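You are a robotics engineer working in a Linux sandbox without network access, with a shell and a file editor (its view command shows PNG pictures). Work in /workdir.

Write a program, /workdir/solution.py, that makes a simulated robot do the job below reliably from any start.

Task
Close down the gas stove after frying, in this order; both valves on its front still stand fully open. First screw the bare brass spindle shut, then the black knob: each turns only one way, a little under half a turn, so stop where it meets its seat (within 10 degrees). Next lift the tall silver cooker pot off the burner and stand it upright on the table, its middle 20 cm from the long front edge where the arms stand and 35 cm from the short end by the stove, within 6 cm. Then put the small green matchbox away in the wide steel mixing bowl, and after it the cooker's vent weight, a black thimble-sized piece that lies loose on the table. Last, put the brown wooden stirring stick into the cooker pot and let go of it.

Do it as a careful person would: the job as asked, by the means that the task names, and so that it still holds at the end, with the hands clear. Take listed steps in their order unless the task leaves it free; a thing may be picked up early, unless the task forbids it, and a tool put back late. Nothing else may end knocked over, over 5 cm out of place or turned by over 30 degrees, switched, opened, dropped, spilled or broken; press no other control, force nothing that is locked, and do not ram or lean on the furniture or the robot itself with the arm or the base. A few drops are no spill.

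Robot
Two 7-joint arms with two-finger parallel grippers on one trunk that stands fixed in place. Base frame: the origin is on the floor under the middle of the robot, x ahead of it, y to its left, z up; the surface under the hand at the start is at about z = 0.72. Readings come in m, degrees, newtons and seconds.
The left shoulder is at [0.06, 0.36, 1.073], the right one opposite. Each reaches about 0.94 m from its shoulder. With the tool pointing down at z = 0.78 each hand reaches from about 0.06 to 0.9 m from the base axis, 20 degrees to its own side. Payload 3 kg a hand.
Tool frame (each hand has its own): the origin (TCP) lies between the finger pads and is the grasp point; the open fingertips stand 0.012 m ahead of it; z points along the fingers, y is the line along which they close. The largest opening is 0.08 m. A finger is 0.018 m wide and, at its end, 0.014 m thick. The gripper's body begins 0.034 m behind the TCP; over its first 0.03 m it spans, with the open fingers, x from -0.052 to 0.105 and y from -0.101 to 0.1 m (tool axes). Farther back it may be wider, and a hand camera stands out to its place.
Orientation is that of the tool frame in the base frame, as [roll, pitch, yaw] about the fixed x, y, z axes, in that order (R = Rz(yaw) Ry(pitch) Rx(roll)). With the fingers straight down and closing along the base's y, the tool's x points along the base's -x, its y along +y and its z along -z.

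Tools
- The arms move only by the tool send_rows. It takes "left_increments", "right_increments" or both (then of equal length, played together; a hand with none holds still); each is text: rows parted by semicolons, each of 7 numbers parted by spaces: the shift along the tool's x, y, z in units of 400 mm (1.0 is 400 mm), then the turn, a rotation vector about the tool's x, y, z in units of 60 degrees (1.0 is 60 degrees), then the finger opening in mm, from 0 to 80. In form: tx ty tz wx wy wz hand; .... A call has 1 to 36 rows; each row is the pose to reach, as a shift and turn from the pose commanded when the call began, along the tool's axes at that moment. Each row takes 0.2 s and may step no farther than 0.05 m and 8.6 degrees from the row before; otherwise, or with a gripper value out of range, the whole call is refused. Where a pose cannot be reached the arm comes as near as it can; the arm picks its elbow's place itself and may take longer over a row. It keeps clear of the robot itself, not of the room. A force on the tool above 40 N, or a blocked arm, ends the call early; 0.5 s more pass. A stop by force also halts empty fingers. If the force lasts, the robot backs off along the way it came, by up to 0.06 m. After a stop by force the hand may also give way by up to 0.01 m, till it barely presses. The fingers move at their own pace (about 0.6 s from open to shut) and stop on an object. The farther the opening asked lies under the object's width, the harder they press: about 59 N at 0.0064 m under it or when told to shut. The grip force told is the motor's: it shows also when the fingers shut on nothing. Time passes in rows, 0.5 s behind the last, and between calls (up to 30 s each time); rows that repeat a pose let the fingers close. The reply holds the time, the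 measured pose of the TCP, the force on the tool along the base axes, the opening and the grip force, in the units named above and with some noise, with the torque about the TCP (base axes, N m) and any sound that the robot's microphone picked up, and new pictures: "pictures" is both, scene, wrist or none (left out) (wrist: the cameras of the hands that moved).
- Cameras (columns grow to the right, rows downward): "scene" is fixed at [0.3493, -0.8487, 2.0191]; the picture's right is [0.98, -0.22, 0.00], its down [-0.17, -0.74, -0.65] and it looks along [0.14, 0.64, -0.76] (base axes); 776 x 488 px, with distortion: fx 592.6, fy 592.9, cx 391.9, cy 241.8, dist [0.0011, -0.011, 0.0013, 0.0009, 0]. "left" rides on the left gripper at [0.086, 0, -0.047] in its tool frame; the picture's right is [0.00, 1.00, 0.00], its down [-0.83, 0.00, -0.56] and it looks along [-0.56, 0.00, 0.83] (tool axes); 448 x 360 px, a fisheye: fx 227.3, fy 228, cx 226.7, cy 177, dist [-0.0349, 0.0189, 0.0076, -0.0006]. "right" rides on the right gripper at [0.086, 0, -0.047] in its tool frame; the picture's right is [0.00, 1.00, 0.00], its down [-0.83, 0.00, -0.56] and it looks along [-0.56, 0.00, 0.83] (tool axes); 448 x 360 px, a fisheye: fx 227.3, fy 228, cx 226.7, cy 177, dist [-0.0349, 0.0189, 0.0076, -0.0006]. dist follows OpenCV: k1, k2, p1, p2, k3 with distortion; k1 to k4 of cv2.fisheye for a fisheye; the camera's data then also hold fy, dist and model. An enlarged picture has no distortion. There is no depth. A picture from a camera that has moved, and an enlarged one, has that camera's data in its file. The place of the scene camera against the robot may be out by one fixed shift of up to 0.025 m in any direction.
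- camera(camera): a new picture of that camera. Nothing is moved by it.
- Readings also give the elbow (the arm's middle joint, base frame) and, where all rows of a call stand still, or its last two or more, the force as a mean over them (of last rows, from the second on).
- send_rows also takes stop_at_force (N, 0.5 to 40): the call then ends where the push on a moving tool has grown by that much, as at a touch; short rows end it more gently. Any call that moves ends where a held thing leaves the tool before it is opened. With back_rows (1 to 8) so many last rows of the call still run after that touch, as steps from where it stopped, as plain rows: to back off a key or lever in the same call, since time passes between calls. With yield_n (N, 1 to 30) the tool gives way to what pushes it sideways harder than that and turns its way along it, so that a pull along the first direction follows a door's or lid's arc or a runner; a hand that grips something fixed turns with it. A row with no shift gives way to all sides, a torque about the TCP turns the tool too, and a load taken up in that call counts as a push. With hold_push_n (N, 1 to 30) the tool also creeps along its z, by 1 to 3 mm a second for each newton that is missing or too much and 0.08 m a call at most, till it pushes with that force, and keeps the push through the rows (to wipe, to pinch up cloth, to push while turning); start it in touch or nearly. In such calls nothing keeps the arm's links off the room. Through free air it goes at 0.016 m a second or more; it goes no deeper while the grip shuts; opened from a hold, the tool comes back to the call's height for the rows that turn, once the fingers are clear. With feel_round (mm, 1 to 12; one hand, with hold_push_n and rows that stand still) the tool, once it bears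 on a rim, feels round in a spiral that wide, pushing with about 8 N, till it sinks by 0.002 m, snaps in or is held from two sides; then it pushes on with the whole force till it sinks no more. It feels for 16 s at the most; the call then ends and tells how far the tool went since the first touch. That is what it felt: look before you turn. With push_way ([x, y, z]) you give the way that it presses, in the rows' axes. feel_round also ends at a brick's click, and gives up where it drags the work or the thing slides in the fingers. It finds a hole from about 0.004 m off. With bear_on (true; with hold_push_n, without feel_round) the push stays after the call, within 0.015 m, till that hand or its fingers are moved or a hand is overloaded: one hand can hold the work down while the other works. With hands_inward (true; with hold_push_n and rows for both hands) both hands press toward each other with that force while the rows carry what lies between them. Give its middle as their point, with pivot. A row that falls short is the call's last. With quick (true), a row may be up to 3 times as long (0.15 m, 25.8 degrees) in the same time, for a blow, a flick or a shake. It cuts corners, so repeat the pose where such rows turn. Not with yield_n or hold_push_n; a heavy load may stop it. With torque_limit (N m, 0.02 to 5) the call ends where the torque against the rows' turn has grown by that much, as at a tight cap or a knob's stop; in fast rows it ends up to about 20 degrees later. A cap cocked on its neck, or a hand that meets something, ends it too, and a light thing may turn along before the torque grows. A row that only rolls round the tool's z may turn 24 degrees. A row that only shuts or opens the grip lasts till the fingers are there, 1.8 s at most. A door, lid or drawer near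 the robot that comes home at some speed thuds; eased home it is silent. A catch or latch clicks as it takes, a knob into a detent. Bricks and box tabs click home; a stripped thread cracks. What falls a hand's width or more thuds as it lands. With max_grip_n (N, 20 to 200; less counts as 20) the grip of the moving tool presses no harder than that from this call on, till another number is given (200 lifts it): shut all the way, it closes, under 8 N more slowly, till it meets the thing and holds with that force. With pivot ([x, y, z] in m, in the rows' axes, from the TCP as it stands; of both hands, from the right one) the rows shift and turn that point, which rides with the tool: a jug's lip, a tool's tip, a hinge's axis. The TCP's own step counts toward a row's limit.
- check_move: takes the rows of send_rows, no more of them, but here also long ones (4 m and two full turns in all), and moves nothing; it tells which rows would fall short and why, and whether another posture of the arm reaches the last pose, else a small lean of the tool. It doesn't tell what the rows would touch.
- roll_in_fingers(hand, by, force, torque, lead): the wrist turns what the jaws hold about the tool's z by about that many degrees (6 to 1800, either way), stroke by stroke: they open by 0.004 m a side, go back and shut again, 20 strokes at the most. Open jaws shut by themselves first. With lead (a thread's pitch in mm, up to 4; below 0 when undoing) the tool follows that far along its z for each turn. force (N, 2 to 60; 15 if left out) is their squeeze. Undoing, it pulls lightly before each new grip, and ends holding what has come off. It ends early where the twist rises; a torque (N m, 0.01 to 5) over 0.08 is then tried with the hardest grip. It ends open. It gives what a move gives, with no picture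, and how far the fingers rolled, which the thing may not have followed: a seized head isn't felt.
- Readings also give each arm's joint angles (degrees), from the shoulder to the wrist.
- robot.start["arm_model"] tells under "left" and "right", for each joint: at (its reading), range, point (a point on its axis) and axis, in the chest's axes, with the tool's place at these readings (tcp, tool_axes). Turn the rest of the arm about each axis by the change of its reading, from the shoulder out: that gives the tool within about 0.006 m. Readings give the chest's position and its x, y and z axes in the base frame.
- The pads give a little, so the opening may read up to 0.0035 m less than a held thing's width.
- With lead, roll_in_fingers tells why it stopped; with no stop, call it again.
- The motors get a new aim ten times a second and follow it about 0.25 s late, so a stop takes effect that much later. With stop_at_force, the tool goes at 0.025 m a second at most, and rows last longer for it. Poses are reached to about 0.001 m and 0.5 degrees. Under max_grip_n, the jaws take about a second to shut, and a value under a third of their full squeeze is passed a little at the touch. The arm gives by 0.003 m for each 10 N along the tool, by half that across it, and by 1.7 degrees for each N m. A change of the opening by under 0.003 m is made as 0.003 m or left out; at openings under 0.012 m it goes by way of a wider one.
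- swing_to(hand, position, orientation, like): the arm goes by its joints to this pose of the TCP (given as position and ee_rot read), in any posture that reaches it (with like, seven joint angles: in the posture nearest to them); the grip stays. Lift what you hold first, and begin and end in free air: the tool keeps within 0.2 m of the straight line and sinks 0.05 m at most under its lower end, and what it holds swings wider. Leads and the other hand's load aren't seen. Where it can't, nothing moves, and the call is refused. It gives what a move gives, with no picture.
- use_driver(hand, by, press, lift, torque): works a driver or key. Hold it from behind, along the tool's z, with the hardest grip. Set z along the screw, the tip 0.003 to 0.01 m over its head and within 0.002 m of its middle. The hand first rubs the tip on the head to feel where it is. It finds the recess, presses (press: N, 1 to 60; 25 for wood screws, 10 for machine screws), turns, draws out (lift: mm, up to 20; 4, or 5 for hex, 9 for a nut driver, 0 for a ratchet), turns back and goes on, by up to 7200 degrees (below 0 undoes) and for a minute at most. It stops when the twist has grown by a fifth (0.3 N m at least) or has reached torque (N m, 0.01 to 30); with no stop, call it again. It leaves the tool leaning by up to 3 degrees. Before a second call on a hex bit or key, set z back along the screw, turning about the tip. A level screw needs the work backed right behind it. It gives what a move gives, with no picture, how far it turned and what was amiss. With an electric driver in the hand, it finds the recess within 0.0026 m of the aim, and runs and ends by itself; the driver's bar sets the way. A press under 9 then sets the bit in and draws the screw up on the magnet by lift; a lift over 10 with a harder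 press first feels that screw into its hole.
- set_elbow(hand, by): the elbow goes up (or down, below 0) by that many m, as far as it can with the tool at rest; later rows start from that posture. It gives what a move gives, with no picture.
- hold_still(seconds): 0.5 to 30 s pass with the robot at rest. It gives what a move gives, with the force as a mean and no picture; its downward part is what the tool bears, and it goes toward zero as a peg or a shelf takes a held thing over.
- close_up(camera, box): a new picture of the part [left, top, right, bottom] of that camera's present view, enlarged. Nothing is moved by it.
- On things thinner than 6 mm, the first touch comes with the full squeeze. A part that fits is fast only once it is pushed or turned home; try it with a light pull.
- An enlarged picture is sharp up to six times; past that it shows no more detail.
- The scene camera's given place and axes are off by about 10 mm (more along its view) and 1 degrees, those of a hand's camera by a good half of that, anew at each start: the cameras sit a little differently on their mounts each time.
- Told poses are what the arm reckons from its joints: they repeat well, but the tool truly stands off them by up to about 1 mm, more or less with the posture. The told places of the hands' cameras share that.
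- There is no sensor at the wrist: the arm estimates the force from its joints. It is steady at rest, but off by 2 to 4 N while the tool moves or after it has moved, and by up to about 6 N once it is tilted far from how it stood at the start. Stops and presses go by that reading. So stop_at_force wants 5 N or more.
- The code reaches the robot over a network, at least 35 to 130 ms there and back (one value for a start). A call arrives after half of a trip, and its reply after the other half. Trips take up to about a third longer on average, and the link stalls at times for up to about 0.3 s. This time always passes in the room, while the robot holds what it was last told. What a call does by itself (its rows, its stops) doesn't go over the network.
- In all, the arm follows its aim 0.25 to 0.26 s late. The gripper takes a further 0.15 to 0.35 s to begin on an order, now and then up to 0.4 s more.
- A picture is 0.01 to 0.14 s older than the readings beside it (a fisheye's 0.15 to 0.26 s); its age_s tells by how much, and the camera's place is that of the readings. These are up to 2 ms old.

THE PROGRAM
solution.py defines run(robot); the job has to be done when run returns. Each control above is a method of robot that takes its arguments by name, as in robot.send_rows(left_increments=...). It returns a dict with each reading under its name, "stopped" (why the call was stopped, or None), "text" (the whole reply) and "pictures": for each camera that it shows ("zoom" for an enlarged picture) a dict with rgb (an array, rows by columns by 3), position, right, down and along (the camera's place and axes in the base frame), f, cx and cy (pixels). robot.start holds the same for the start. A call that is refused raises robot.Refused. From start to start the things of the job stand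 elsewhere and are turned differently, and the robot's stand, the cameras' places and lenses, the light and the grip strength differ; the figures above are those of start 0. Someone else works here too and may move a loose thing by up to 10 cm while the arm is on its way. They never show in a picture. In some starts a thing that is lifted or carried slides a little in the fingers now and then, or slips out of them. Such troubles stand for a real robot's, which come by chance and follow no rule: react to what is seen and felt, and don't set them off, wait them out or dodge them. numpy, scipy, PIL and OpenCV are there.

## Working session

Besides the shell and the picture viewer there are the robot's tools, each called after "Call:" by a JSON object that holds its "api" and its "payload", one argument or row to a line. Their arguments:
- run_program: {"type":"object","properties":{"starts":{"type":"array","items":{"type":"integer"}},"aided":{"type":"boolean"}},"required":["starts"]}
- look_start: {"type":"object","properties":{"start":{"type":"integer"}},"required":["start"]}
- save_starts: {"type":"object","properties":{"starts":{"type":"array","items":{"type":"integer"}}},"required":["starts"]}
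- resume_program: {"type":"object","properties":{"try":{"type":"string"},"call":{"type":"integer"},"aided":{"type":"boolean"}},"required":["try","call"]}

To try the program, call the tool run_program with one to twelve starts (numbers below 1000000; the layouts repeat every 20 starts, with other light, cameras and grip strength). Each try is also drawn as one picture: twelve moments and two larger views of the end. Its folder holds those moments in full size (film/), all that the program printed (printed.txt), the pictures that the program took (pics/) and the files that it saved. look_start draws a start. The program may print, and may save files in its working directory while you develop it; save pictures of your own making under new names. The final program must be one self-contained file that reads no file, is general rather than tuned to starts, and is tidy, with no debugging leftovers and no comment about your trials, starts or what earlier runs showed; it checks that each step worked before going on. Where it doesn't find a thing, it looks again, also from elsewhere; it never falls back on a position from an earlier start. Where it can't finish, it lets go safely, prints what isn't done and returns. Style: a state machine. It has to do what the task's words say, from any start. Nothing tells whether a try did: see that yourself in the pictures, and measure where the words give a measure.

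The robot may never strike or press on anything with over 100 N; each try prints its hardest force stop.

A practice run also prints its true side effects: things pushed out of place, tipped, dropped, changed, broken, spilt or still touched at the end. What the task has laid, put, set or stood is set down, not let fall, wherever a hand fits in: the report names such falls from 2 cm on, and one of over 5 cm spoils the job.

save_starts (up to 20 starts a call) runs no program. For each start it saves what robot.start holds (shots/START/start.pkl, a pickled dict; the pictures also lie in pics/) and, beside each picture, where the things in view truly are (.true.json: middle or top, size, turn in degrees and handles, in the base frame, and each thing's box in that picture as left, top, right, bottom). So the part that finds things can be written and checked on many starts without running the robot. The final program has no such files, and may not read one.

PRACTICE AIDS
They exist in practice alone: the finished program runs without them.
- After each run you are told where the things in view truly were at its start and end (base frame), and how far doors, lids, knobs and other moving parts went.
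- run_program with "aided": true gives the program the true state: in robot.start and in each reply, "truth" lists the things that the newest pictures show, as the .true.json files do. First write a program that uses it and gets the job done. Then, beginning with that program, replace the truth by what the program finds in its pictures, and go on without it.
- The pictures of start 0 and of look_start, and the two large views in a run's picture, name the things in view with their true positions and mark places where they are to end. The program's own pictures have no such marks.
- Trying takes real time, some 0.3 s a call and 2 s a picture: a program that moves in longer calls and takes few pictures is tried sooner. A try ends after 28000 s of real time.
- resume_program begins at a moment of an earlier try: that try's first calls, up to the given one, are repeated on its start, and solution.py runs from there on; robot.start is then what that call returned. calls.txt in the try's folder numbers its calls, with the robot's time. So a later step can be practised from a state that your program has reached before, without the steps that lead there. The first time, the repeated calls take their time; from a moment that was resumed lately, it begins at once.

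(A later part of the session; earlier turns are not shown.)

```bash
cd /workdir; cat dev/rv.py; ls runs/064_start340 runs/064_start340/film | head -60
```

```text
exec(''.join(open(f).read() for f in sorted(__import__('glob').glob('/workdir/src/[a-d]*.py'))))
import glob,json,os,pickle,sys
exec('def montage'+open('/workdir/dev/ds.py').read().split('def montage')[1].split('def mounts')[0])
def raw(f):
    j=json.load(open(f[:-4]+'.json')); j['rgb']=cv2.imread(f)[:,:,::-1].copy(); return j
class Run:
    def __init__(s,d):
        s.d=d if '/' in d else glob.glob(f'/workdir/runs/{d}')[0]; s.f={}; s.hand={}; h=None
        for f in sorted(glob.glob(s.d+'/pics/*.png'),key=lambda f:int(os.path.basename(f).split('_')[0])):
            n,c=os.path.basename(f)[:-4].split('_'); n=int(n)
            if n==0: continue
            h=c if c!='zoom' else h; s.f[n]=f; s.hand[n]=h
        s.mount={}
        for h in('left','right'):
            z=[n for n in s.f if s.hand[n]==h and 'zoom' in s.f[n]][:2]
            s.mount[h]=fit_mount({k:View(raw(s.f[n])) for k,n in zip((-1,1),z)})
    def __getitem__(s,n): return View(raw(s.f[n]),s.mount[s.hand[n]])
    def wide(s): return [n for n in s.f if 'zoom' not in s.f[n]]
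def hull(K): return cv2.applyColorMap((K.heights/0.14*255).astype(np.uint8),cv2.COLORMAP_TURBO)[::-1,::-1,::-1][55:150,30:330]
def kitchen(run,remap=True):
    R=Run(run); d=pickle.load(open(R.d+'/kitchen.pkl','rb')); K=Kitchen(); K.__dict__.update({k:d[k] for k in('corner','stove_front','valves')})
    K.things={k:Thing(*v) for k,v in d['things'].items()}
    if remap: K.map_clutter([R[n] for n in [n for n in R.wide() if n>12][:10]])
    return K
def fake_arms():
    from types import SimpleNamespace as NS
    st=pickle.load(open('/workdir/shots/0/start.pkl','rb')); return [Arm(NS(start=st),s) for s in('left','right')]
def yp(axes): return round(heading(-axes[:,0])),round(math.degrees(math.asin(axes[2,0])))
runs/064_start340:
calls.txt
film
film.png
kitchen.pkl
log.txt
pics
printed.txt
solution.py

runs/064_start340/film:
00_0s.png
01_26s.png
02_55s.png
03_91s.png
04_120s.png
05_150s.png
06_186s.png
07_236s.png
08_296s.png
09_394s.png
10_492s.png
11_592s.png
```

```bash
cd /workdir && cat src/e_job.py
```

```text
# ---------------------------------------------------------------- the job

STEPS = {"spindle": "shut the brass spindle", "knob": "shut the black knob", "pot": "stand the pot on the table",
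         "matchbox": "put the matchbox in the bowl", "weight": "put the vent weight in the bowl",
         "stick": "put the stick in the pot"}
VESSEL_OF = {"matchbox": "bowl", "weight": "bowl", "stick": "pot"}
FINDERS = {"pot": find_pot, "bowl": find_bowl, "matchbox": find_matchbox, "stick": find_stick}
LOOKOUTS = {"pot": 0.24, "bowl": 0.18}                   # the camera's height over the rim
MOST_SETBACKS, MOST_VISITS = 8, 40


class Job:
    """The state machine: each state is a method that returns the name of the next one."""

    def __init__(self, robot):
        self.robot = robot
        self.left, self.right = self.arms = Arm(robot, "left"), Arm(robot, "right")
        self.kitchen = Kitchen()
        self.done = set()
        self.let_into_vessel = set()
        self.falls_short = {}
        self.touched = set()
        self.misses = Counter()
        self.slot = None
        self.spindle_turned = 0.0
        self.last_strokes = 0
        self.looks = 0

    def run(self):
        state, visits, setbacks = "calibrate", Counter(), Counter()
        while state != "end" and setbacks[state] < MOST_SETBACKS and visits[state] < MOST_VISITS:
            visits[state] += 1
            try:
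                log('STATE', state)  # dev
                state = getattr(self, state)()
            except (Setback, self.robot.Refused) as trouble:
                print(f"{state}: {trouble}")
                log("SETBACK", state, trouble)  # dev
                setbacks[state] += 1
                self.back_off()
        self.let_go()
        for step, words in STEPS.items():
            if step not in self.done:
                print("not done:", words)

    # -- the states

    def calibrate(self):
        """Learn how the hand cameras sit, from pictures of the fingers."""
        for arm in (self.right, self.left):
            arm.park()
            arm.open(WIDEST)
            position, axes = arm.pose
            view = arm.look()
            mount = fit_mount({finger: arm.enlarge(view, position + axes @ [0.003, finger * 0.05, 0], least=110)
                               for finger in (-1, 1)})
            if mount is None:
                arm.move(position, turn(Z, 15) @ axes)
                raise Setback(f"the {arm.side} fingers do not show clearly")
            arm.mount = mount
        return "survey"

    def survey(self):
        """Find the table's edges, the valves, the loose things and what else stands about."""
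        kitchen, wide, front, tour = self.kitchen, [], [], []
        shift = self.next_shift()
        for arm in (self.right, self.left):
            self.use(arm)
            wide.append(arm.look_from(np.array([0.36, 0.22 * arm.sign, 1.22]) + shift, downward(0, 20)))
            front.append(arm.look_from(np.array([0.42, 0.12 * arm.sign, 1.12]) + shift, downward(0, -5)))
        kitchen.corner = find_table_corner(wide)
        pairs = find_valves(front)
        if kitchen.corner is None or not pairs:
            raise Setback("the table's corner or the valves are not seen")
        kitchen.valves = dict(zip(("spindle", "knob"), pairs[0]))
        if not 0.1 < kitchen.corner[1] - kitchen.valves["spindle"][1] < 0.25:
            raise Setback("what was taken for the table's end is not beside the stove")
        kitchen.stove_front = np.mean(pairs[0], axis=0)[0] - 0.022
        log('corner', kitchen.corner, kitchen.valves)  # dev
        with suppress(NotFound):
            self.search(SIZES.keys() | {"bowl"}, tour)
        kitchen.map_clutter(wide + front + tour)
        __import__('pickle').dump({**kitchen.__dict__, 'things': {k: tuple(v) for k, v in kitchen.things.items()}, 'floor': 0, 'heights': kitchen.heights.astype('f2')}, open('kitchen.pkl', 'wb'))  # dev
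        return "spindle"

    def spindle(self):
        """Turn the spindle in short strokes until its slot shows that it has met the seat."""
        arm = self.use(self.left)
        arm.open(0.024)
        tip = self.measure_valve(arm, "spindle", find_slot, SPINDLE_LENGTH).point
        clear = spindle_pose(tip, 10, 0.027)
        arm.travel(*clear)
        self.read_slot(arm, tip)
        idle, stuck_at = 0, self.spindle_turned
        while idle < (1 if self.spindle_turned > VALVE_TRAVEL - 6 else 1 + len(EDGE_SHIFTS)):
            if idle == 0:
                self.pinch_spindle(arm, tip, np.clip(VALVE_TRAVEL + 8 - self.spindle_turned, 14, 40))
            else:
                self.press_spindle(arm, tip + PANEL_UP * EDGE_SHIFTS[idle - 1])
            arm.move(*clear, step=0.015, jaws=24, rest=3)
            self.read_slot(arm, tip)
            idle, stuck_at = (idle + 1, stuck_at) if self.spindle_turned < stuck_at + 4 else (0, self.spindle_turned)
            log('spindle', idle, self.spindle_turned)  # dev
        if self.spindle_turned < VALVE_TRAVEL - 9:
            raise Setback("the spindle does not turn any further")
        self.kitchen.valves["spindle"] = tip - PANEL_OUT * SPINDLE_LENGTH
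        self.done.add("spindle")
        return "knob"

    def knob(self):
        """Push the knob's fin round until it bears on the seat and its pointer stands up."""
        arm = self.use(self.right)
        arm.shut()
        for _ in range(5):
            mark = self.measure_valve(arm, "knob", find_pointer, FIN_TOP)
            angle = wrap(mark.angle - VALVE_TRAVEL / 2, 180) + VALVE_TRAVEL / 2
            pivot = mark.point - PANEL_OUT * FIN_TOP - dial(angle) * POINTER_RADIUS
            log('knob', angle, pivot)  # dev
            if abs(angle) < 5:
                self.kitchen.valves["knob"] = pivot
                self.done.add("knob")
                return "make_room"
            self.push_knob(arm, pivot, angle)
        raise Setback("the knob is not shut yet")

    def make_room(self):
        """Lay aside what is in the pot's way, or what the pot would hem in."""
        kitchen = self.kitchen
        self.search({"bowl", "stick", "weight"} - {arm.holds for arm in self.arms})
        spot, room = pot_spot(kitchen, ("stick", "weight"))
        if room < 0.003:
            raise Setback("there is no room for the pot")
        for name in ("stick", "weight"):
            later = {**kitchen.things, "pot": Thing(spot, 0.0)}
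            if self.holder(name) or self.in_the_way(name, later):
                self.lay_aside(self.holder(name) or self.take(name), later)
        return "pot"

    def pot(self):
        """Carry the pot by its rim to its place, and set it down by feel."""
        arm = self.use(self.left)
        if not arm.holds:
            self.take_pot(arm)
        spot, _ = pot_spot(self.kitchen, ())
        axes = arm.aim[1]
        goal = spot - axes @ arm.load.points[0]
        arm.move(at_height(goal, max(arm.aim[0][2], goal[2] + 0.05)), step=0.02)
        arm.move(goal + Z * 0.04, step=0.015)
        arm.feel_to(goal + Z * 0.006, force=8, step=0.0015)
        while arm.force[2] < 3 and arm.holds:
            if arm.aim[0][2] < goal[2] - 0.02:
                raise Setback("the pot does not come down on the table")
            arm.follow([(arm.aim[0] - Z * 0.0012, axes)], rest=1)
            log('pot down', arm.aim[0][2] - goal[2], arm.force)  # dev
        if not arm.holds:
            raise Setback("the pot has left the fingers")
        arm.open(POT_RELEASE)
        arm.move(goal + Z * 0.14, step=0.02)
        pot = self.look_at_pot(arm, spot)
        if pot is None or apart(pot.centre, spot) > 0.015:
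            raise Setback("the pot does not stand at its place")
        self.done.add("pot")
        return "matchbox"

    def matchbox(self):
        return "weight" if self.put("matchbox") else "matchbox"

    def weight(self):
        return "stick" if self.put("weight") else "weight"

    def stick(self):
        return "review" if self.put("stick") else "stick"

    def review(self):
        """Make sure that the pot has stayed at its place."""
        if apart(self.kitchen.things["pot"].centre, self.kitchen.pot_goal) > POT_TOLERANCE:
            self.done.remove("pot")
            return "pot"
        return "end"

    # -- looking

    def next_shift(self):
        """A change of the viewpoint, another one each time."""
        self.looks += 1
        return level(self.looks * 137) * 0.04 * (self.looks > 1)

    def search(self, names, tour=None):
        """Look over the table from one place after another until all these things are found.

        With a list for tour, all places are visited and the views are added to it.
        """
        kitchen, missing = self.kitchen, set(names)
        x = kitchen.stove_front - 0.05
        places = {self.left: [(0.36, 0.22, 20), (x, kitchen.corner[1] - 0.1, 8), (x, kitchen.corner[1] - 0.35, 8)],
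                  self.right: [(0.36, -0.25, 20), (x, kitchen.corner[1] - 0.55, 8), (x, kitchen.corner[1] - 0.8, 8)]}
        shift = self.next_shift()
        for name in names:
            kitchen.things.pop(name, None)
        arms = sorted(self.arms, key=lambda arm: abs(arm.aim[0][1]))
        for arm, (x, y, pitch) in ((arm, places[arm][stop]) for stop in range(3) for arm in arms):
            if not missing and tour is None:
                break
            view = self.use(arm).look_from(np.array([x, y, 1.2]) + shift, downward(0, pitch))
            middle = np.array([kitchen.corner[0] + 0.22, y, TABLE_Z])
            missing -= {name for name in sorted(missing) if self.spot(arm, view, name, middle, (0.27, 0.42))}
            if tour is not None:
                tour.append(view)
        if missing:
            raise NotFound(f"not found: {', '.join(sorted(missing))}")

    def spot(self, arm, view, name, near, reach):
        """Look for a thing in a view, and note where it is; returns it, or None."""
        kitchen = self.kitchen
        found = self.weights_in(arm, view, near, reach) if name == "weight" else FINDERS[name](view, near, reach)
        thing = next((thing for thing in found if kitchen.may_lie(name, thing.centre)), None)
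        log('spot', arm.side, name, thing and (thing.centre, round(thing.heading)), {'weight': getattr(find_weight, 'score', 0), 'bowl': getattr(find_rim, 'score', 0), 'pot': getattr(find_rim, 'score', 0)}.get(name, ''))  # dev
        if thing is not None:
            kitchen.things[name] = thing
        return thing

    def weights_in(self, arm, view, near, reach):
        """Whatever proves to be the weight when it is enlarged; once touched, it may have fallen over."""
        kitchen = self.kitchen
        spots = [(point, score) for point, score in dark_spots(view, near, reach) if kitchen.may_lie("weight", point)]
        for point, score in spots[:8]:
            close = arm.enlarge(view, cube(point, 0.03))
            far_and_alone = view.position[2] > 1.1 and score > ALONE and not kitchen.is_crowded(point)
            yield from find_weight(close, point, 0.45 if far_and_alone else 0.8)
            log('   cand', point[:2], round(float(score), 2), find_weight.score)  # dev
            if "weight" in self.touched and score > ALONE and kitchen.is_open(point):
                yield from find_fallen_weight(close, point)

    def stays(self, arm, name):
        """Whether a last look from close by shows a thing where it was seen before."""
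        thing, view = self.kitchen.things[name], arm.look()
        if name == "stick":
            line = thing.centre + level(thing.heading) * np.linspace(-0.5, 0.5, 101)[:, None] * STICK_SIZE[0]
            middle = line[view.shows(line)].mean(axis=0)
            log('stays', [apart(bar.centre, middle) for bar, _ in brown_bars(view, thing.centre, 0.16)])  # dev
            return any(apart(bar.centre, middle) < 0.01 for bar, _ in brown_bars(view, thing.centre, 0.16))
        seen = self.spot(arm, view, name, thing.centre, 0.03)
        self.kitchen.things[name] = thing
        log('stays', seen and apart(seen.centre, thing.centre))  # dev
        return seen is not None and apart(seen.centre, thing.centre) < 0.007

    def lies_in(self, name, vessel):
        """Whether a view from above shows a thing inside a vessel."""
        kitchen, centre = self.kitchen, self.kitchen.things[vessel].centre
        arm = self.use(min(self.arms, key=lambda arm: apart(arm.aim[0], centre)))
        place = centre + self.next_shift() / 2
        view = arm.look_from(place + Z * LOOKOUTS[vessel], downward(arm.easy_yaw(place), 15))
        if not self.spot(arm, view, vessel, centre, 0.12):
            self.search({vessel})
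            return False
        centre = kitchen.things[vessel].centre
        if name == "stick":
            found = [bar for bar, length in brown_bars(view, centre - Z * 0.08, 0.12) if length > 0.08]
        elif name == "matchbox":
            found = green_in_bowl(view, centre)
        else:
            floor = at_height(centre, BOWL_FLOOR)
            found = (black_in_bowl(view, centre)
                     or find_weight(arm.enlarge(view, cube(floor, 0.055)), floor, 0.55, 0.045))
        found = [thing for thing in found if apart(thing.centre, centre) < VESSELS[vessel].floor]
        log('lies_in', name, [(t.centre - centre, round(t.heading)) for t in found])  # dev
        if found and name == "matchbox":
            kitchen.box_in_bowl = Thing(found[0].centre - centre, found[0].heading)
        return bool(found)

    def measure_valve(self, arm, name, finder, height):
        """The mark on a valve, seen from two sides."""
        foot, origins, marks = self.kitchen.valves[name], [], []
        near, shift = foot + PANEL_OUT * (height - 0.008), self.next_shift() / 3
        for side in (1, -1):
            place = foot + turn(Y, 8) @ PANEL_OUT * 0.21 + Y * 0.06 * side * arm.sign + shift
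            view = arm.enlarge(arm.look_from(place, facing_panel(0, 38, 0)), cube(near, 0.02))
            origins.append(view.position)
            marks.append(finder(view, near, 0.025))
        if None in marks:
            raise Setback(f"the {name} is not seen")
        point, miss = triangulate(origins, [mark.point - origin for mark, origin in zip(marks, origins)])
        log('valve', name, point, miss, [mark.angle for mark in marks])  # dev
        if miss > 0.002 or abs((point - foot) @ PANEL_OUT - height) > 0.025:
            raise Setback(f"the two views of the {name} disagree")
        return Mark(point, marks[0].angle + wrap(marks[1].angle - marks[0].angle, 180) / 2)

    def read_slot(self, arm, tip):
        """Add up how far the spindle has turned, from the slot in its end."""
        view = arm.look()
        mark = find_slot(arm.enlarge(view, tip), tip, 0.006)
        if mark is None:
            raise Setback("the spindle's slot is not seen")
        if self.slot is not None:
            self.spindle_turned += wrap(self.slot - mark.angle - 45, 180) + 45
        self.slot = mark.angle

    def look_at_pot(self, arm, near):
< truncated lines 299-321 >
        return {arm: min(arm.strain(over, downward(arm.easy_yaw(over))), 2) + 5 * (arm is self.falls_short.get(name))
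                for arm in self.arms}

    def in_the_way(self, name, later):
        """Whether a thing lies where the pot will stand, or so near that no hand would get at it."""
        thing, spot = self.kitchen.things[name], later["pot"].centre
        return (side_gap(name, thing, spot) < POT_RADIUS + 0.02
                or apart(thing.centre, spot) < 0.3 and not is_handy(self.kitchen, self.takers(name), name, later))

    def pinch_spindle(self, arm, tip, stroke):
        """One stroke with the spindle between the pads."""
        if arm.feel_to(spindle_pose(tip, 10, -0.003)[0], force=10) > 0.004:
            raise Setback("the fingers do not get round the spindle")
        arm.shut()
        if arm.opening < 0.003:
            raise Setback("the fingers missed the spindle")
        arm.follow([spindle_pose(tip, 10 - stroke * part, -0.003) for part in np.linspace(0.125, 1, 8)])
        arm.open(0.024)

    def press_spindle(self, arm, tip):
        """One short stroke with a finger's edge pressed on the spindle's end."""
        arm.shut()
        arm.move(*spindle_pose(tip, 10, 0.005, FINGER_EDGE), step=0.015)
        angle, depth = 10, 0.0
        for _ in range(24):
            stopped = arm.follow([spindle_pose(tip, angle, -depth, FINGER_EDGE)], step=0.002, rest=1)
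            position, axes = arm.pose
            slid_off = (tip - position - axes @ FINGER_EDGE) @ PANEL_OUT > 0.007
            if stopped or slid_off or angle < -10:
                break
            lack = EDGE_PRESS - np.linalg.norm(arm.force)
            depth += lack / ARM_STIFFNESS + 0.0002 * (lack > 2)
            angle -= 3 * (lack <= 2)
        log('  press', angle, depth, stopped, arm.force, np.array([PANEL_UP, PANEL_OUT, Y]) @ (position + axes @ FINGER_EDGE - tip) * 1000)  # dev
        arm.follow([spindle_pose(tip, angle, 0.01, FINGER_EDGE)], step=0.005)

    def push_knob(self, arm, pivot, angle):
        """One stroke on the knob's fin; the arm's give tells how hard the knob resists."""
        stroke, end = (0, 53) if angle > 75 else (1, 0)
        pose = partial(push_pose, pivot, stroke, PUSH_RADII[self.last_strokes % len(PUSH_RADII)])
        position, axes = pose(angle, lead=-0.005)
        arm.travel(position - axes[:, 2] * 0.06, axes)
        arm.move(position - axes[:, 2] * 0.025)
        if arm.feel_to(position, force=10) > 0.004:
            raise Setback("the fingers do not get behind the knob's fin")
        most = min(0.012 + 0.002 * self.last_strokes, 0.018)
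        self.last_strokes += stroke
        lead, aimed, idle = 0.005, angle, 0
        for _ in range(16):
            start, aimed = min(angle, aimed), max(angle - 15, end)
            if arm.follow([pose(part, lead) for part in np.linspace(start, aimed, 4)[1:]], step=0.004):
                break
            before = angle
            angle = min(np.arange(aimed - 20, aimed + 45),
                        key=lambda part: abs((arm.pose[0] - pose(part)[0]) @ dial(part + 90)))
            give = (arm.pose[0] - arm.aim[0]) @ dial(angle + 90)
            idle = idle + 1 if before - angle < 2 else 0
            log('  push', aimed, angle, round(give * 1000, 1), round(np.linalg.norm(arm.force)), 'lead', lead, 'oab', np.array([PANEL_OUT, dial(angle), dial(angle + 90)]) @ (arm.pose[0] - arm.aim[0]) * 1000, np.array([PANEL_OUT, dial(angle), dial(angle + 90)]) @ arm.force)  # dev
            if idle >= (1 if angle < -3 else 4) or stroke == 0 and angle < end + 5:
                break
            lead = np.clip(give + 0.002 * (aimed == 0), 0.003, most)
        position, axes = pose(angle, lead=-0.004)
        arm.follow([(position, axes), (position - axes[:, 2] * 0.06, axes)], step=0.01)

    def take_pot(self, arm):
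        """Grip the pot's rim on the near side and lift it clear."""
        kitchen = self.kitchen
        near = at_height(kitchen.valves["spindle"] + X * 0.15, TABLE_Z + BURNER_HEIGHT + POT_HEIGHT)
        pot = self.look_at_pot(arm, kitchen.things["pot"].centre if "pot" in kitchen.things else near)
        if pot is None:
            kitchen.things.pop("pot", None)
            raise Setback("the pot is not seen")
        axes = downward(-90)
        hold = pot.centre - X * (POT_MOUTH + 0.002) - Z * 0.024
        arm.travel(hold + Z * 0.06, axes, jaws=50)
        if arm.feel_to(hold, force=10) > 0.004:
            raise Setback("the fingers do not get over the pot's rim")
        arm.shut()
        arm.load = Load("pot", np.array([axes.T @ (pot.centre - hold)]), 0.004, axes)
        if not arm.holds:
            raise Setback("the fingers missed the pot's rim")
        arm.move(hold + Z * 0.06, step=0.006, within=0.008)
        log('pot up', arm.force, arm.opening)  # dev

    def put(self, name):
        """Take the next step toward having a thing in its vessel; returns whether it is in there."""
        kitchen, arm, vessel = self.kitchen, self.holder(name), VESSEL_OF[name]
        if name in self.done:
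            return True
        if vessel not in kitchen.things:
            self.search({vessel})
        elif arm:
            if not self.lower_into(arm, vessel):
                self.lay_aside(arm, kitchen.things)
        elif name in kitchen.things:
            self.take(name)
        elif self.lies_in(name, vessel) or self.lies_in(name, vessel) or not self.is_still_out(name):
            self.done.add(name)
        return name in self.done

    def is_still_out(self, name):
        """Search the table for a thing that does not show in its vessel."""
        try:
            self.search({name})
        except NotFound:
            if name not in self.let_into_vessel:
                raise
            print(f"the {name} was let go in its vessel and is not on the table, but it does not show")
            return False
        return True

    def take(self, name):
        """Pick a small thing up from the table; returns the arm that holds it."""
        kitchen = self.kitchen
        arm, position, axes, width, opening = self.come_over(name)
        thing, before = kitchen.things[name], arm.last_view
        self.touched.add(name)
        short = arm.feel_to(position, force=9)
        log('down', short, arm.force)  # dev
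        if short > 0.005:
            kitchen.blocked.append(axes)
            raise Setback(f"the fingers do not get down to the {name}")
        kitchen.blocked.clear()
        if name == "stick":
            arm.touch_down()
        arm.shut(GRIPS[name].force)
        log('shut', arm.opening, width, arm.force)  # dev
        if abs(arm.opening - width) > GRIPS[name].slack * (1 + self.misses[name] / 2):
            self.misses[name] += 1
            arm.open(opening)
            raise Setback(f"the fingers have not closed on the {name} where they should")
        position, axes = arm.pose
        arm.load = Load(name, (thing_points(name, kitchen.things.pop(name)) - position) @ axes, width, axes)
        self.let_into_vessel.discard(name)
        arm.move(arm.aim[0] + Z * 0.04, step=0.008)
        if film_is_caught(arm.look(), before, *arm.pose):
            arm.feel_to(position + Z * 0.001, force=9)
            arm.open(opening)
            kitchen.things[name] = thing
            kitchen.blocked.append(axes)
            raise Setback(f"the bag is caught together with the {name}")
        log('film', film_is_caught.score)  # dev
        return arm

    def come_over(self, name):
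        """Bring open fingers just over a thing, seeing it again on the way; returns the grasp."""
        kitchen = self.kitchen

        def hover(grasp):
            if name == "stick":
                return lookout(thing.centre, grasp.axes, 0.27)
            return grasp.position + Z * 0.14, grasp.axes

        def reached(grasp):
            down = [(grasp.position + Z * lift, grasp.axes) for lift in (0.14, 0, 0.2)]
            return self.use(grasp.arm, grasp.position).reaches(grasp.arm.way_to(*hover(grasp)) + down)

        for attempt in range(7):
            thing = kitchen.things[name]
            ways = grasps(kitchen, self.takers(name), name, kitchen.things)
            grasp = first_that(reached, ways)
            if grasp is None:
                self.search({name, "bowl"})
                raise Setback(f"no hand gets at the {name}")
            log('grasp', name, grasp.arm.side, grasp.position, [(round(c, 2), g.arm.side[0], g is grasp) for c, g in ways[:3]], round(heading(-grasp.axes[:, 0])), round(math.degrees(math.asin(grasp.axes[2, 0]))))  # dev
            arm = grasp.arm
            arm.travel(*hover(grasp), jaws=grasp.opening * 1000)
            seen = self.spot(arm, arm.look(), name, thing.centre, 0.12)
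            if seen is None:
                self.search({name})
                continue
            swing = wrap(seen.heading - thing.heading, 180)
            if apart(seen.hold, thing.hold) > (0.012 if attempt > 1 else 0.003) or abs(swing) > 8:
                continue
            position = seen.centre + turn(Z, swing) @ (grasp.position - thing.centre)
            arm.move(position + Z * 0.14, turn(Z, swing) @ grasp.axes)
            if arm.feel_to(position + Z * 0.06, force=12, rest=1) > 0.005:
                kitchen.blocked.append(grasp.axes)
                raise Setback(f"something is in the way above the {name}")
            if attempt >= 4 or self.stays(arm, name):
                return grasp._replace(position=position, axes=arm.aim[1])
        raise Setback(f"the {name} is not seen from close by")

    def round_pot(self, start, end):
        """Points that lead round the pot, so that nothing can fall into it on the way."""
        pot = self.kitchen.things.get("pot")
        line = np.linspace(start, end, 30)
        if pot is None or radius_from(pot.centre, line).min() > POT_RADIUS + 0.02:
            return []
        first, last = (heading(point - pot.centre) for point in (start, end))
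        return [pot.centre + level(angle) * (POT_RADIUS + 0.04) for angle in np.linspace(first, last, 6)[1:-1]]

    def lower_into(self, arm, vessel):
        """Bring the held thing over a vessel, see that again, lower the thing into it and let go.

        Returns False if this arm or this grip does not get it in.
        """
        kitchen, name = self.kitchen, arm.load.name
        places, over, near = (places_in_pot, 0.2, 0.13) if vessel == "pot" else (places_in_bowl, 0.1, 0.06)

        def hover(pose):
            camera_is_raised = vessel == "bowl" and pose[1][2, 0] > 0
            axes = pose[1] if camera_is_raised else downward(heading(pose[1][:, 1]) - 90)
            return lookout(kitchen.things[vessel].centre, axes, LOOKOUTS[vessel])

        def reached(pose):
            return self.use(arm, pose[0]).reaches(arm.way_to(*hover(pose)) + [(pose[0] + Z * over, pose[1]), pose])

        for _ in range(6):
            known = kitchen.things[vessel]
            ranked = places(kitchen, arm)
            pose = first_that(reached, ranked)
            if pose is None:
                self.falls_short[name] = arm if ranked else None
                return False
            position, axes = pose
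            log('place', name, position, [round(c, 2) for c, p in ranked if p is pose], round(heading(-axes[:, 0])), round(math.degrees(math.asin(axes[2, 0]))))  # dev
            via = self.round_pot(arm.aim[0], position) if vessel == "bowl" else ()
            arm.travel(*hover(pose), via, step=0.025, within=0.008)
            seen = self.spot(arm, arm.look(), vessel, known.centre, 0.12)
            if seen is None:
                self.search({vessel})
            elif apart(seen.centre, known.centre) < 0.012:
                position = position + seen.centre - known.centre
                arm.move(position + Z * over, axes, step=0.02)
                arm.move(position + Z * near, step=0.02)
                break
        else:
            raise Setback(f"the {vessel} does not stay where it is")
        short = arm.feel_to(position, force=9)
        log('lowered', short, arm.force, arm.opening)  # dev
        if not arm.holds:
            raise Setback(f"the {name} has left the fingers")
        if short > 0.015:
            kitchen.blocked.append(axes)
            raise Setback(f"the {name} does not go down into the {vessel}")
        kitchen.blocked.clear()
        arm.open(arm.opening + RELEASE)
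        self.let_into_vessel.add(name)
        arm.move(position + Z * over, step=0.015)
        return True

    def lay_aside(self, arm, things):
        """Lay the held thing on a free part of the table, if possible where it is handy among these things."""
        kitchen, name = self.kitchen, arm.load.name

        def laid(position, axes):
            return outline(position + arm.load.points @ axes.T)[0]

        takers = self.takers(name)
        ranked = free_places(kitchen, arm, things, takers)
        handy = (entry for entry in ranked if is_handy(kitchen, takers, name, {**things, name: laid(*entry[1])}))
        pose = first_that(lambda pose: self.use(arm).reaches(arm.way_to(*pose)), chain(islice(handy, 20), ranked))
        if pose is None:
            raise Setback(f"there is no free place for the {name}")
        position, axes = pose
        log('aside', name, position, round(heading(-axes[:, 0])))  # dev
        arm.travel(position + Z * 0.03, axes, step=0.025)
        arm.feel_to(position, force=9)
        if not arm.holds:
            raise Setback(f"the {name} has left the fingers")
        kitchen.things[name] = laid(position, axes)
        arm.open(arm.opening + RELEASE)
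        arm.move(position + Z * 0.2, step=0.025)
        if not self.spot(arm, arm.look(), name, kitchen.things[name].centre, 0.12):
            self.search({name})

    # -- when something has gone wrong

    def back_off(self):
        """Free the hands from whatever they touch and raise them; a load stays in its hand."""
        for arm in self.arms:
            position, axes = arm.pose
            arm.aim = position, axes
            if position[2] > 1.1:
                continue
            if not arm.holds and arm.jaws == 0 and arm.opening > 0.002:
                arm.open(arm.opening + 0.016)
            away = Z if arm.holds else -axes[:, 2]
            arm.follow([(position + away * 0.04, axes), (position + away * 0.04 + Z * 0.05, axes)], step=0.01)

    def let_go(self):
        """Set down whatever a hand still holds, and get the hands clear."""
        for arm in self.arms:
            try:
                if arm.holds == "pot":
                    arm.feel_to(at_height(arm.aim[0], TABLE_Z), force=12)
                    arm.open(POT_RELEASE)
                elif arm.holds:
                    self.lay_aside(arm, self.kitchen.things)
                arm.park()
            except (Setback, self.robot.Refused) as trouble:
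                print(trouble)


def run(robot):
    Job(robot).run()
```

```bash
cd /workdir && for s in 340 343; do echo == $s; cut -c1-200 runs/064_start$s/log.txt | tail -45; cat runs/064_start$s/printed.txt | tail; done
```

```text
== 340
grasp weight left [ 0.28   -0.2872  0.734 ] [(1.75, 'l', True), (1.89, 'l', False), (1.9, 'l', False)] 120 0
   cand [ 0.179  -0.1852] 0.73 []
spot left weight (array([ 0.278 , -0.2878,  0.738 ]), 0) [1.3]
spot left weight (array([ 0.278 , -0.2888,  0.738 ]), 0) [1.07]
stays 0.001
down 0.0029 [-0.1 -1.5  1. ]
shut 0.0176 0.019 [-0.1 -1.4  1. ]
short left [ 0.278  -0.2878  0.774 ] [ 3.3  0.1 -0.5] 0.2 [60.9, 48.5, 11.6, 92.7, -13.7, 40.2, -160.6]
film 0
STATE weight
place weight [ 0.2456 -0.1463  0.752 ] [1.7] -150 0
spot left bowl (array([ 0.2707, -0.134 ,  0.782 ]), 0) [0.84, 0.18, 0.17]
lowered 0.0008 [-0.4 -1.   0.1] 0.0172
STATE weight
spot left bowl (array([ 0.2707, -0.135 ,  0.782 ]), 0) [0.82, 0.13, 0.12]
lies_in weight [(array([-0.029, -0.012, -0.048]), 0)]
STATE stick
park left [23.3, -32.9, -62.1, 114.4, -28.8, 83.5, -30.9]
grasp stick right [ 0.347  -0.6255  0.734 ] [(0.15, 'r', True), (0.69, 'r', False), (1.09, 'r', False)] 90 0
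spot right stick (array([ 0.3485, -0.544 ,  0.726 ]), -90) 
stays [0.0012621212627643113]
stop right stopped in row 16 (right hand): the force on the tool changed by as much as was asked; the commanded pose now lies on the row's line, as far along as the tool got [ 0.3485 -0.622   0.7412] 
down 0.0075 [ 0.  -0.1  0.1]
SETBACK stick the fingers do not get down to the stick
STATE stick
grasp stick right [ 0.348 -0.624  0.734] [(0.69, 'r', True), (1.13, 'r', False), (1.63, 'r', False)] -90 0
spot right stick (array([ 0.3716, -0.605 ,  0.726 ]), -90) 
grasp stick right [ 0.3713 -0.685   0.734 ] [(0.66, 'r', True), (1.09, 'r', False), (1.6, 'r', False)] -90 0
spot right stick (array([ 0.372, -0.605,  0.726]), -90) 
stays [0.0005399737301804165, 0.15370482005917877]
down 0.0005 [ 0.  -0.2  0.3]
touch 0.003 0.3 3.7 0.7324
shut 0.0232 0.0232 [ 0.5 -0.1  0. ]
film 0
STATE stick
    cm right [0.3595 0.1292 0.8447] 14 right hand would fall short: row 10, 11, 12, 13, 14 (row 10: joint 2, 7 at its end (1 is at the shoulder); short by 0.045 m and 137.0 degrees; another posture of
    cm right [0.3754 0.1312 0.8447] 13 right hand would fall short: row 9, 10, 11, 12, 13 (row 9: joint 2, 7 at its end (1 is at the shoulder); short by 0.054 m and 151.0 degrees; another posture of t
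place stick [0.3912 0.129  0.8447] [1.26] 75 -36
spot right pot (array([0.381, 0.07 , 0.855]), 0) [0.61, 0.25, 0.2]
lowered 0.0014 [0.3 1.7 1.6] 0.0232
STATE stick
spot right pot (array([0.381, 0.07 , 0.855]), 0) [0.86, 0.15, 0.14]
lies_in stick [(array([ 0.006 ,  0.0141, -0.08  ]), 74)]
STATE review
park right [36.8, -50.9, -63.8, 112.8, -44.1, 93.9, -19.1]
stick: the fingers do not get down to the stick
== 343
lies_in matchbox [(array([ 0.0041,  0.0068, -0.043 ]), 59)]
STATE weight
park left [-37.3, -12.0, -14.8, 115.3, -3.0, 76.4, -51.4]
grasp weight right [ 0.475  -0.3474  0.7358] [(4.08, 'r', True), (4.13, 'r', False), (4.2, 'r', False)] -15 14
spot right weight (array([ 0.4758, -0.346 ,  0.738 ]), 0) [1.5]
spot right weight (array([ 0.4754, -0.346 ,  0.738 ]), 0) [1.44]
stays 0.0004
down 0.0003 [-0.9  0.7  3.3]
shut 0.0181 0.019 [-1.   1.   3.3]
film 0
STATE weight
place weight [ 0.3658 -0.3346  0.7574] [2.58] -30 14
spot right bowl (array([ 0.3412, -0.3207,  0.782 ]), 0) [0.76, 0.18, 0.17]
lowered 0.0006 [-1.4 -1.9  1.9] 0.0181
STATE weight
spot right bowl (array([ 0.3412, -0.3237,  0.782 ]), 0) [0.72, 0.24, 0.16]
lies_in weight [(array([ 0.023, -0.016, -0.048]), 0)]
STATE stick
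park right [17.3, -28.4, -59.1, 115.1, -24.1, 81.2, -34.7]
grasp stick left [0.3164 0.3327 0.734 ] [(1.27, 'l', True), (1.56, 'r', False), (1.72, 'l', False)] -30 0
spot left stick (array([0.384 , 0.2925, 0.726 ]), 150) 
short left [0.3146 0.3323 0.874 ] [ 3.5  0.9 -0. ] 0.2 [-49.8, -85.1, 86.5, 173.9, 86.0, 85.3, -73.6]
SETBACK stick something is in the way above the stick
STATE stick
park left [-132.4, -34.5, 62.3, 114.5, 30.4, 84.2, -78.7]
SWUNG left [24.1, -34.3, -62.3, 114.5, -29.8, 83.9, -29.7] [0.3504 0.76   1.1799]
grasp stick right [0.3146 0.3323 0.734 ] [(1.57, 'r', True), (2.43, 'r', False), (2.65, 'r', False)] 150 0
short right [0.3843 0.2923 0.949 ] [ 2.8 -1.3 -4.5] 0.6 [69.5, 40.1, -8.4, 78.7, 6.3, 62.2, -89.9]
spot right stick (array([0.3878, 0.2934, 0.726 ]), 150) 
grasp stick right [0.3184 0.3332 0.734 ] [(1.55, 'r', True), (2.4, 'r', False), (2.62, 'r', False)] 150 0
spot right stick (array([0.386 , 0.2958, 0.726 ]), 151) 
stays [0.0012474510409493885, 0.1329506916038974]
down 0.0017 [ 0.  -1.   2.9]
touch 0.004 2.9 7.5 0.7324
shut 0.0233 0.0232 [-1.2  0.3  1.7]
film 0
STATE stick
place stick [0.3572 0.1301 0.8441] [1.25] 105 -36
spot right pot (array([0.375, 0.065, 0.855]), 0) [0.64, 0.17, 0.16]
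lowered 0.0012 [-2.  -1.3  4.7] 0.0233
STATE stick
spot right pot (array([0.376, 0.069, 0.855]), 0) [0.77, 0.16, 0.16]
lies_in stick [(array([-0.0013,  0.0091, -0.08  ]), 107)]
STATE review
park right [34.6, -47.4, -64.4, 113.5, -41.3, 91.1, -21.2]
stick: something is in the way above the stick
```

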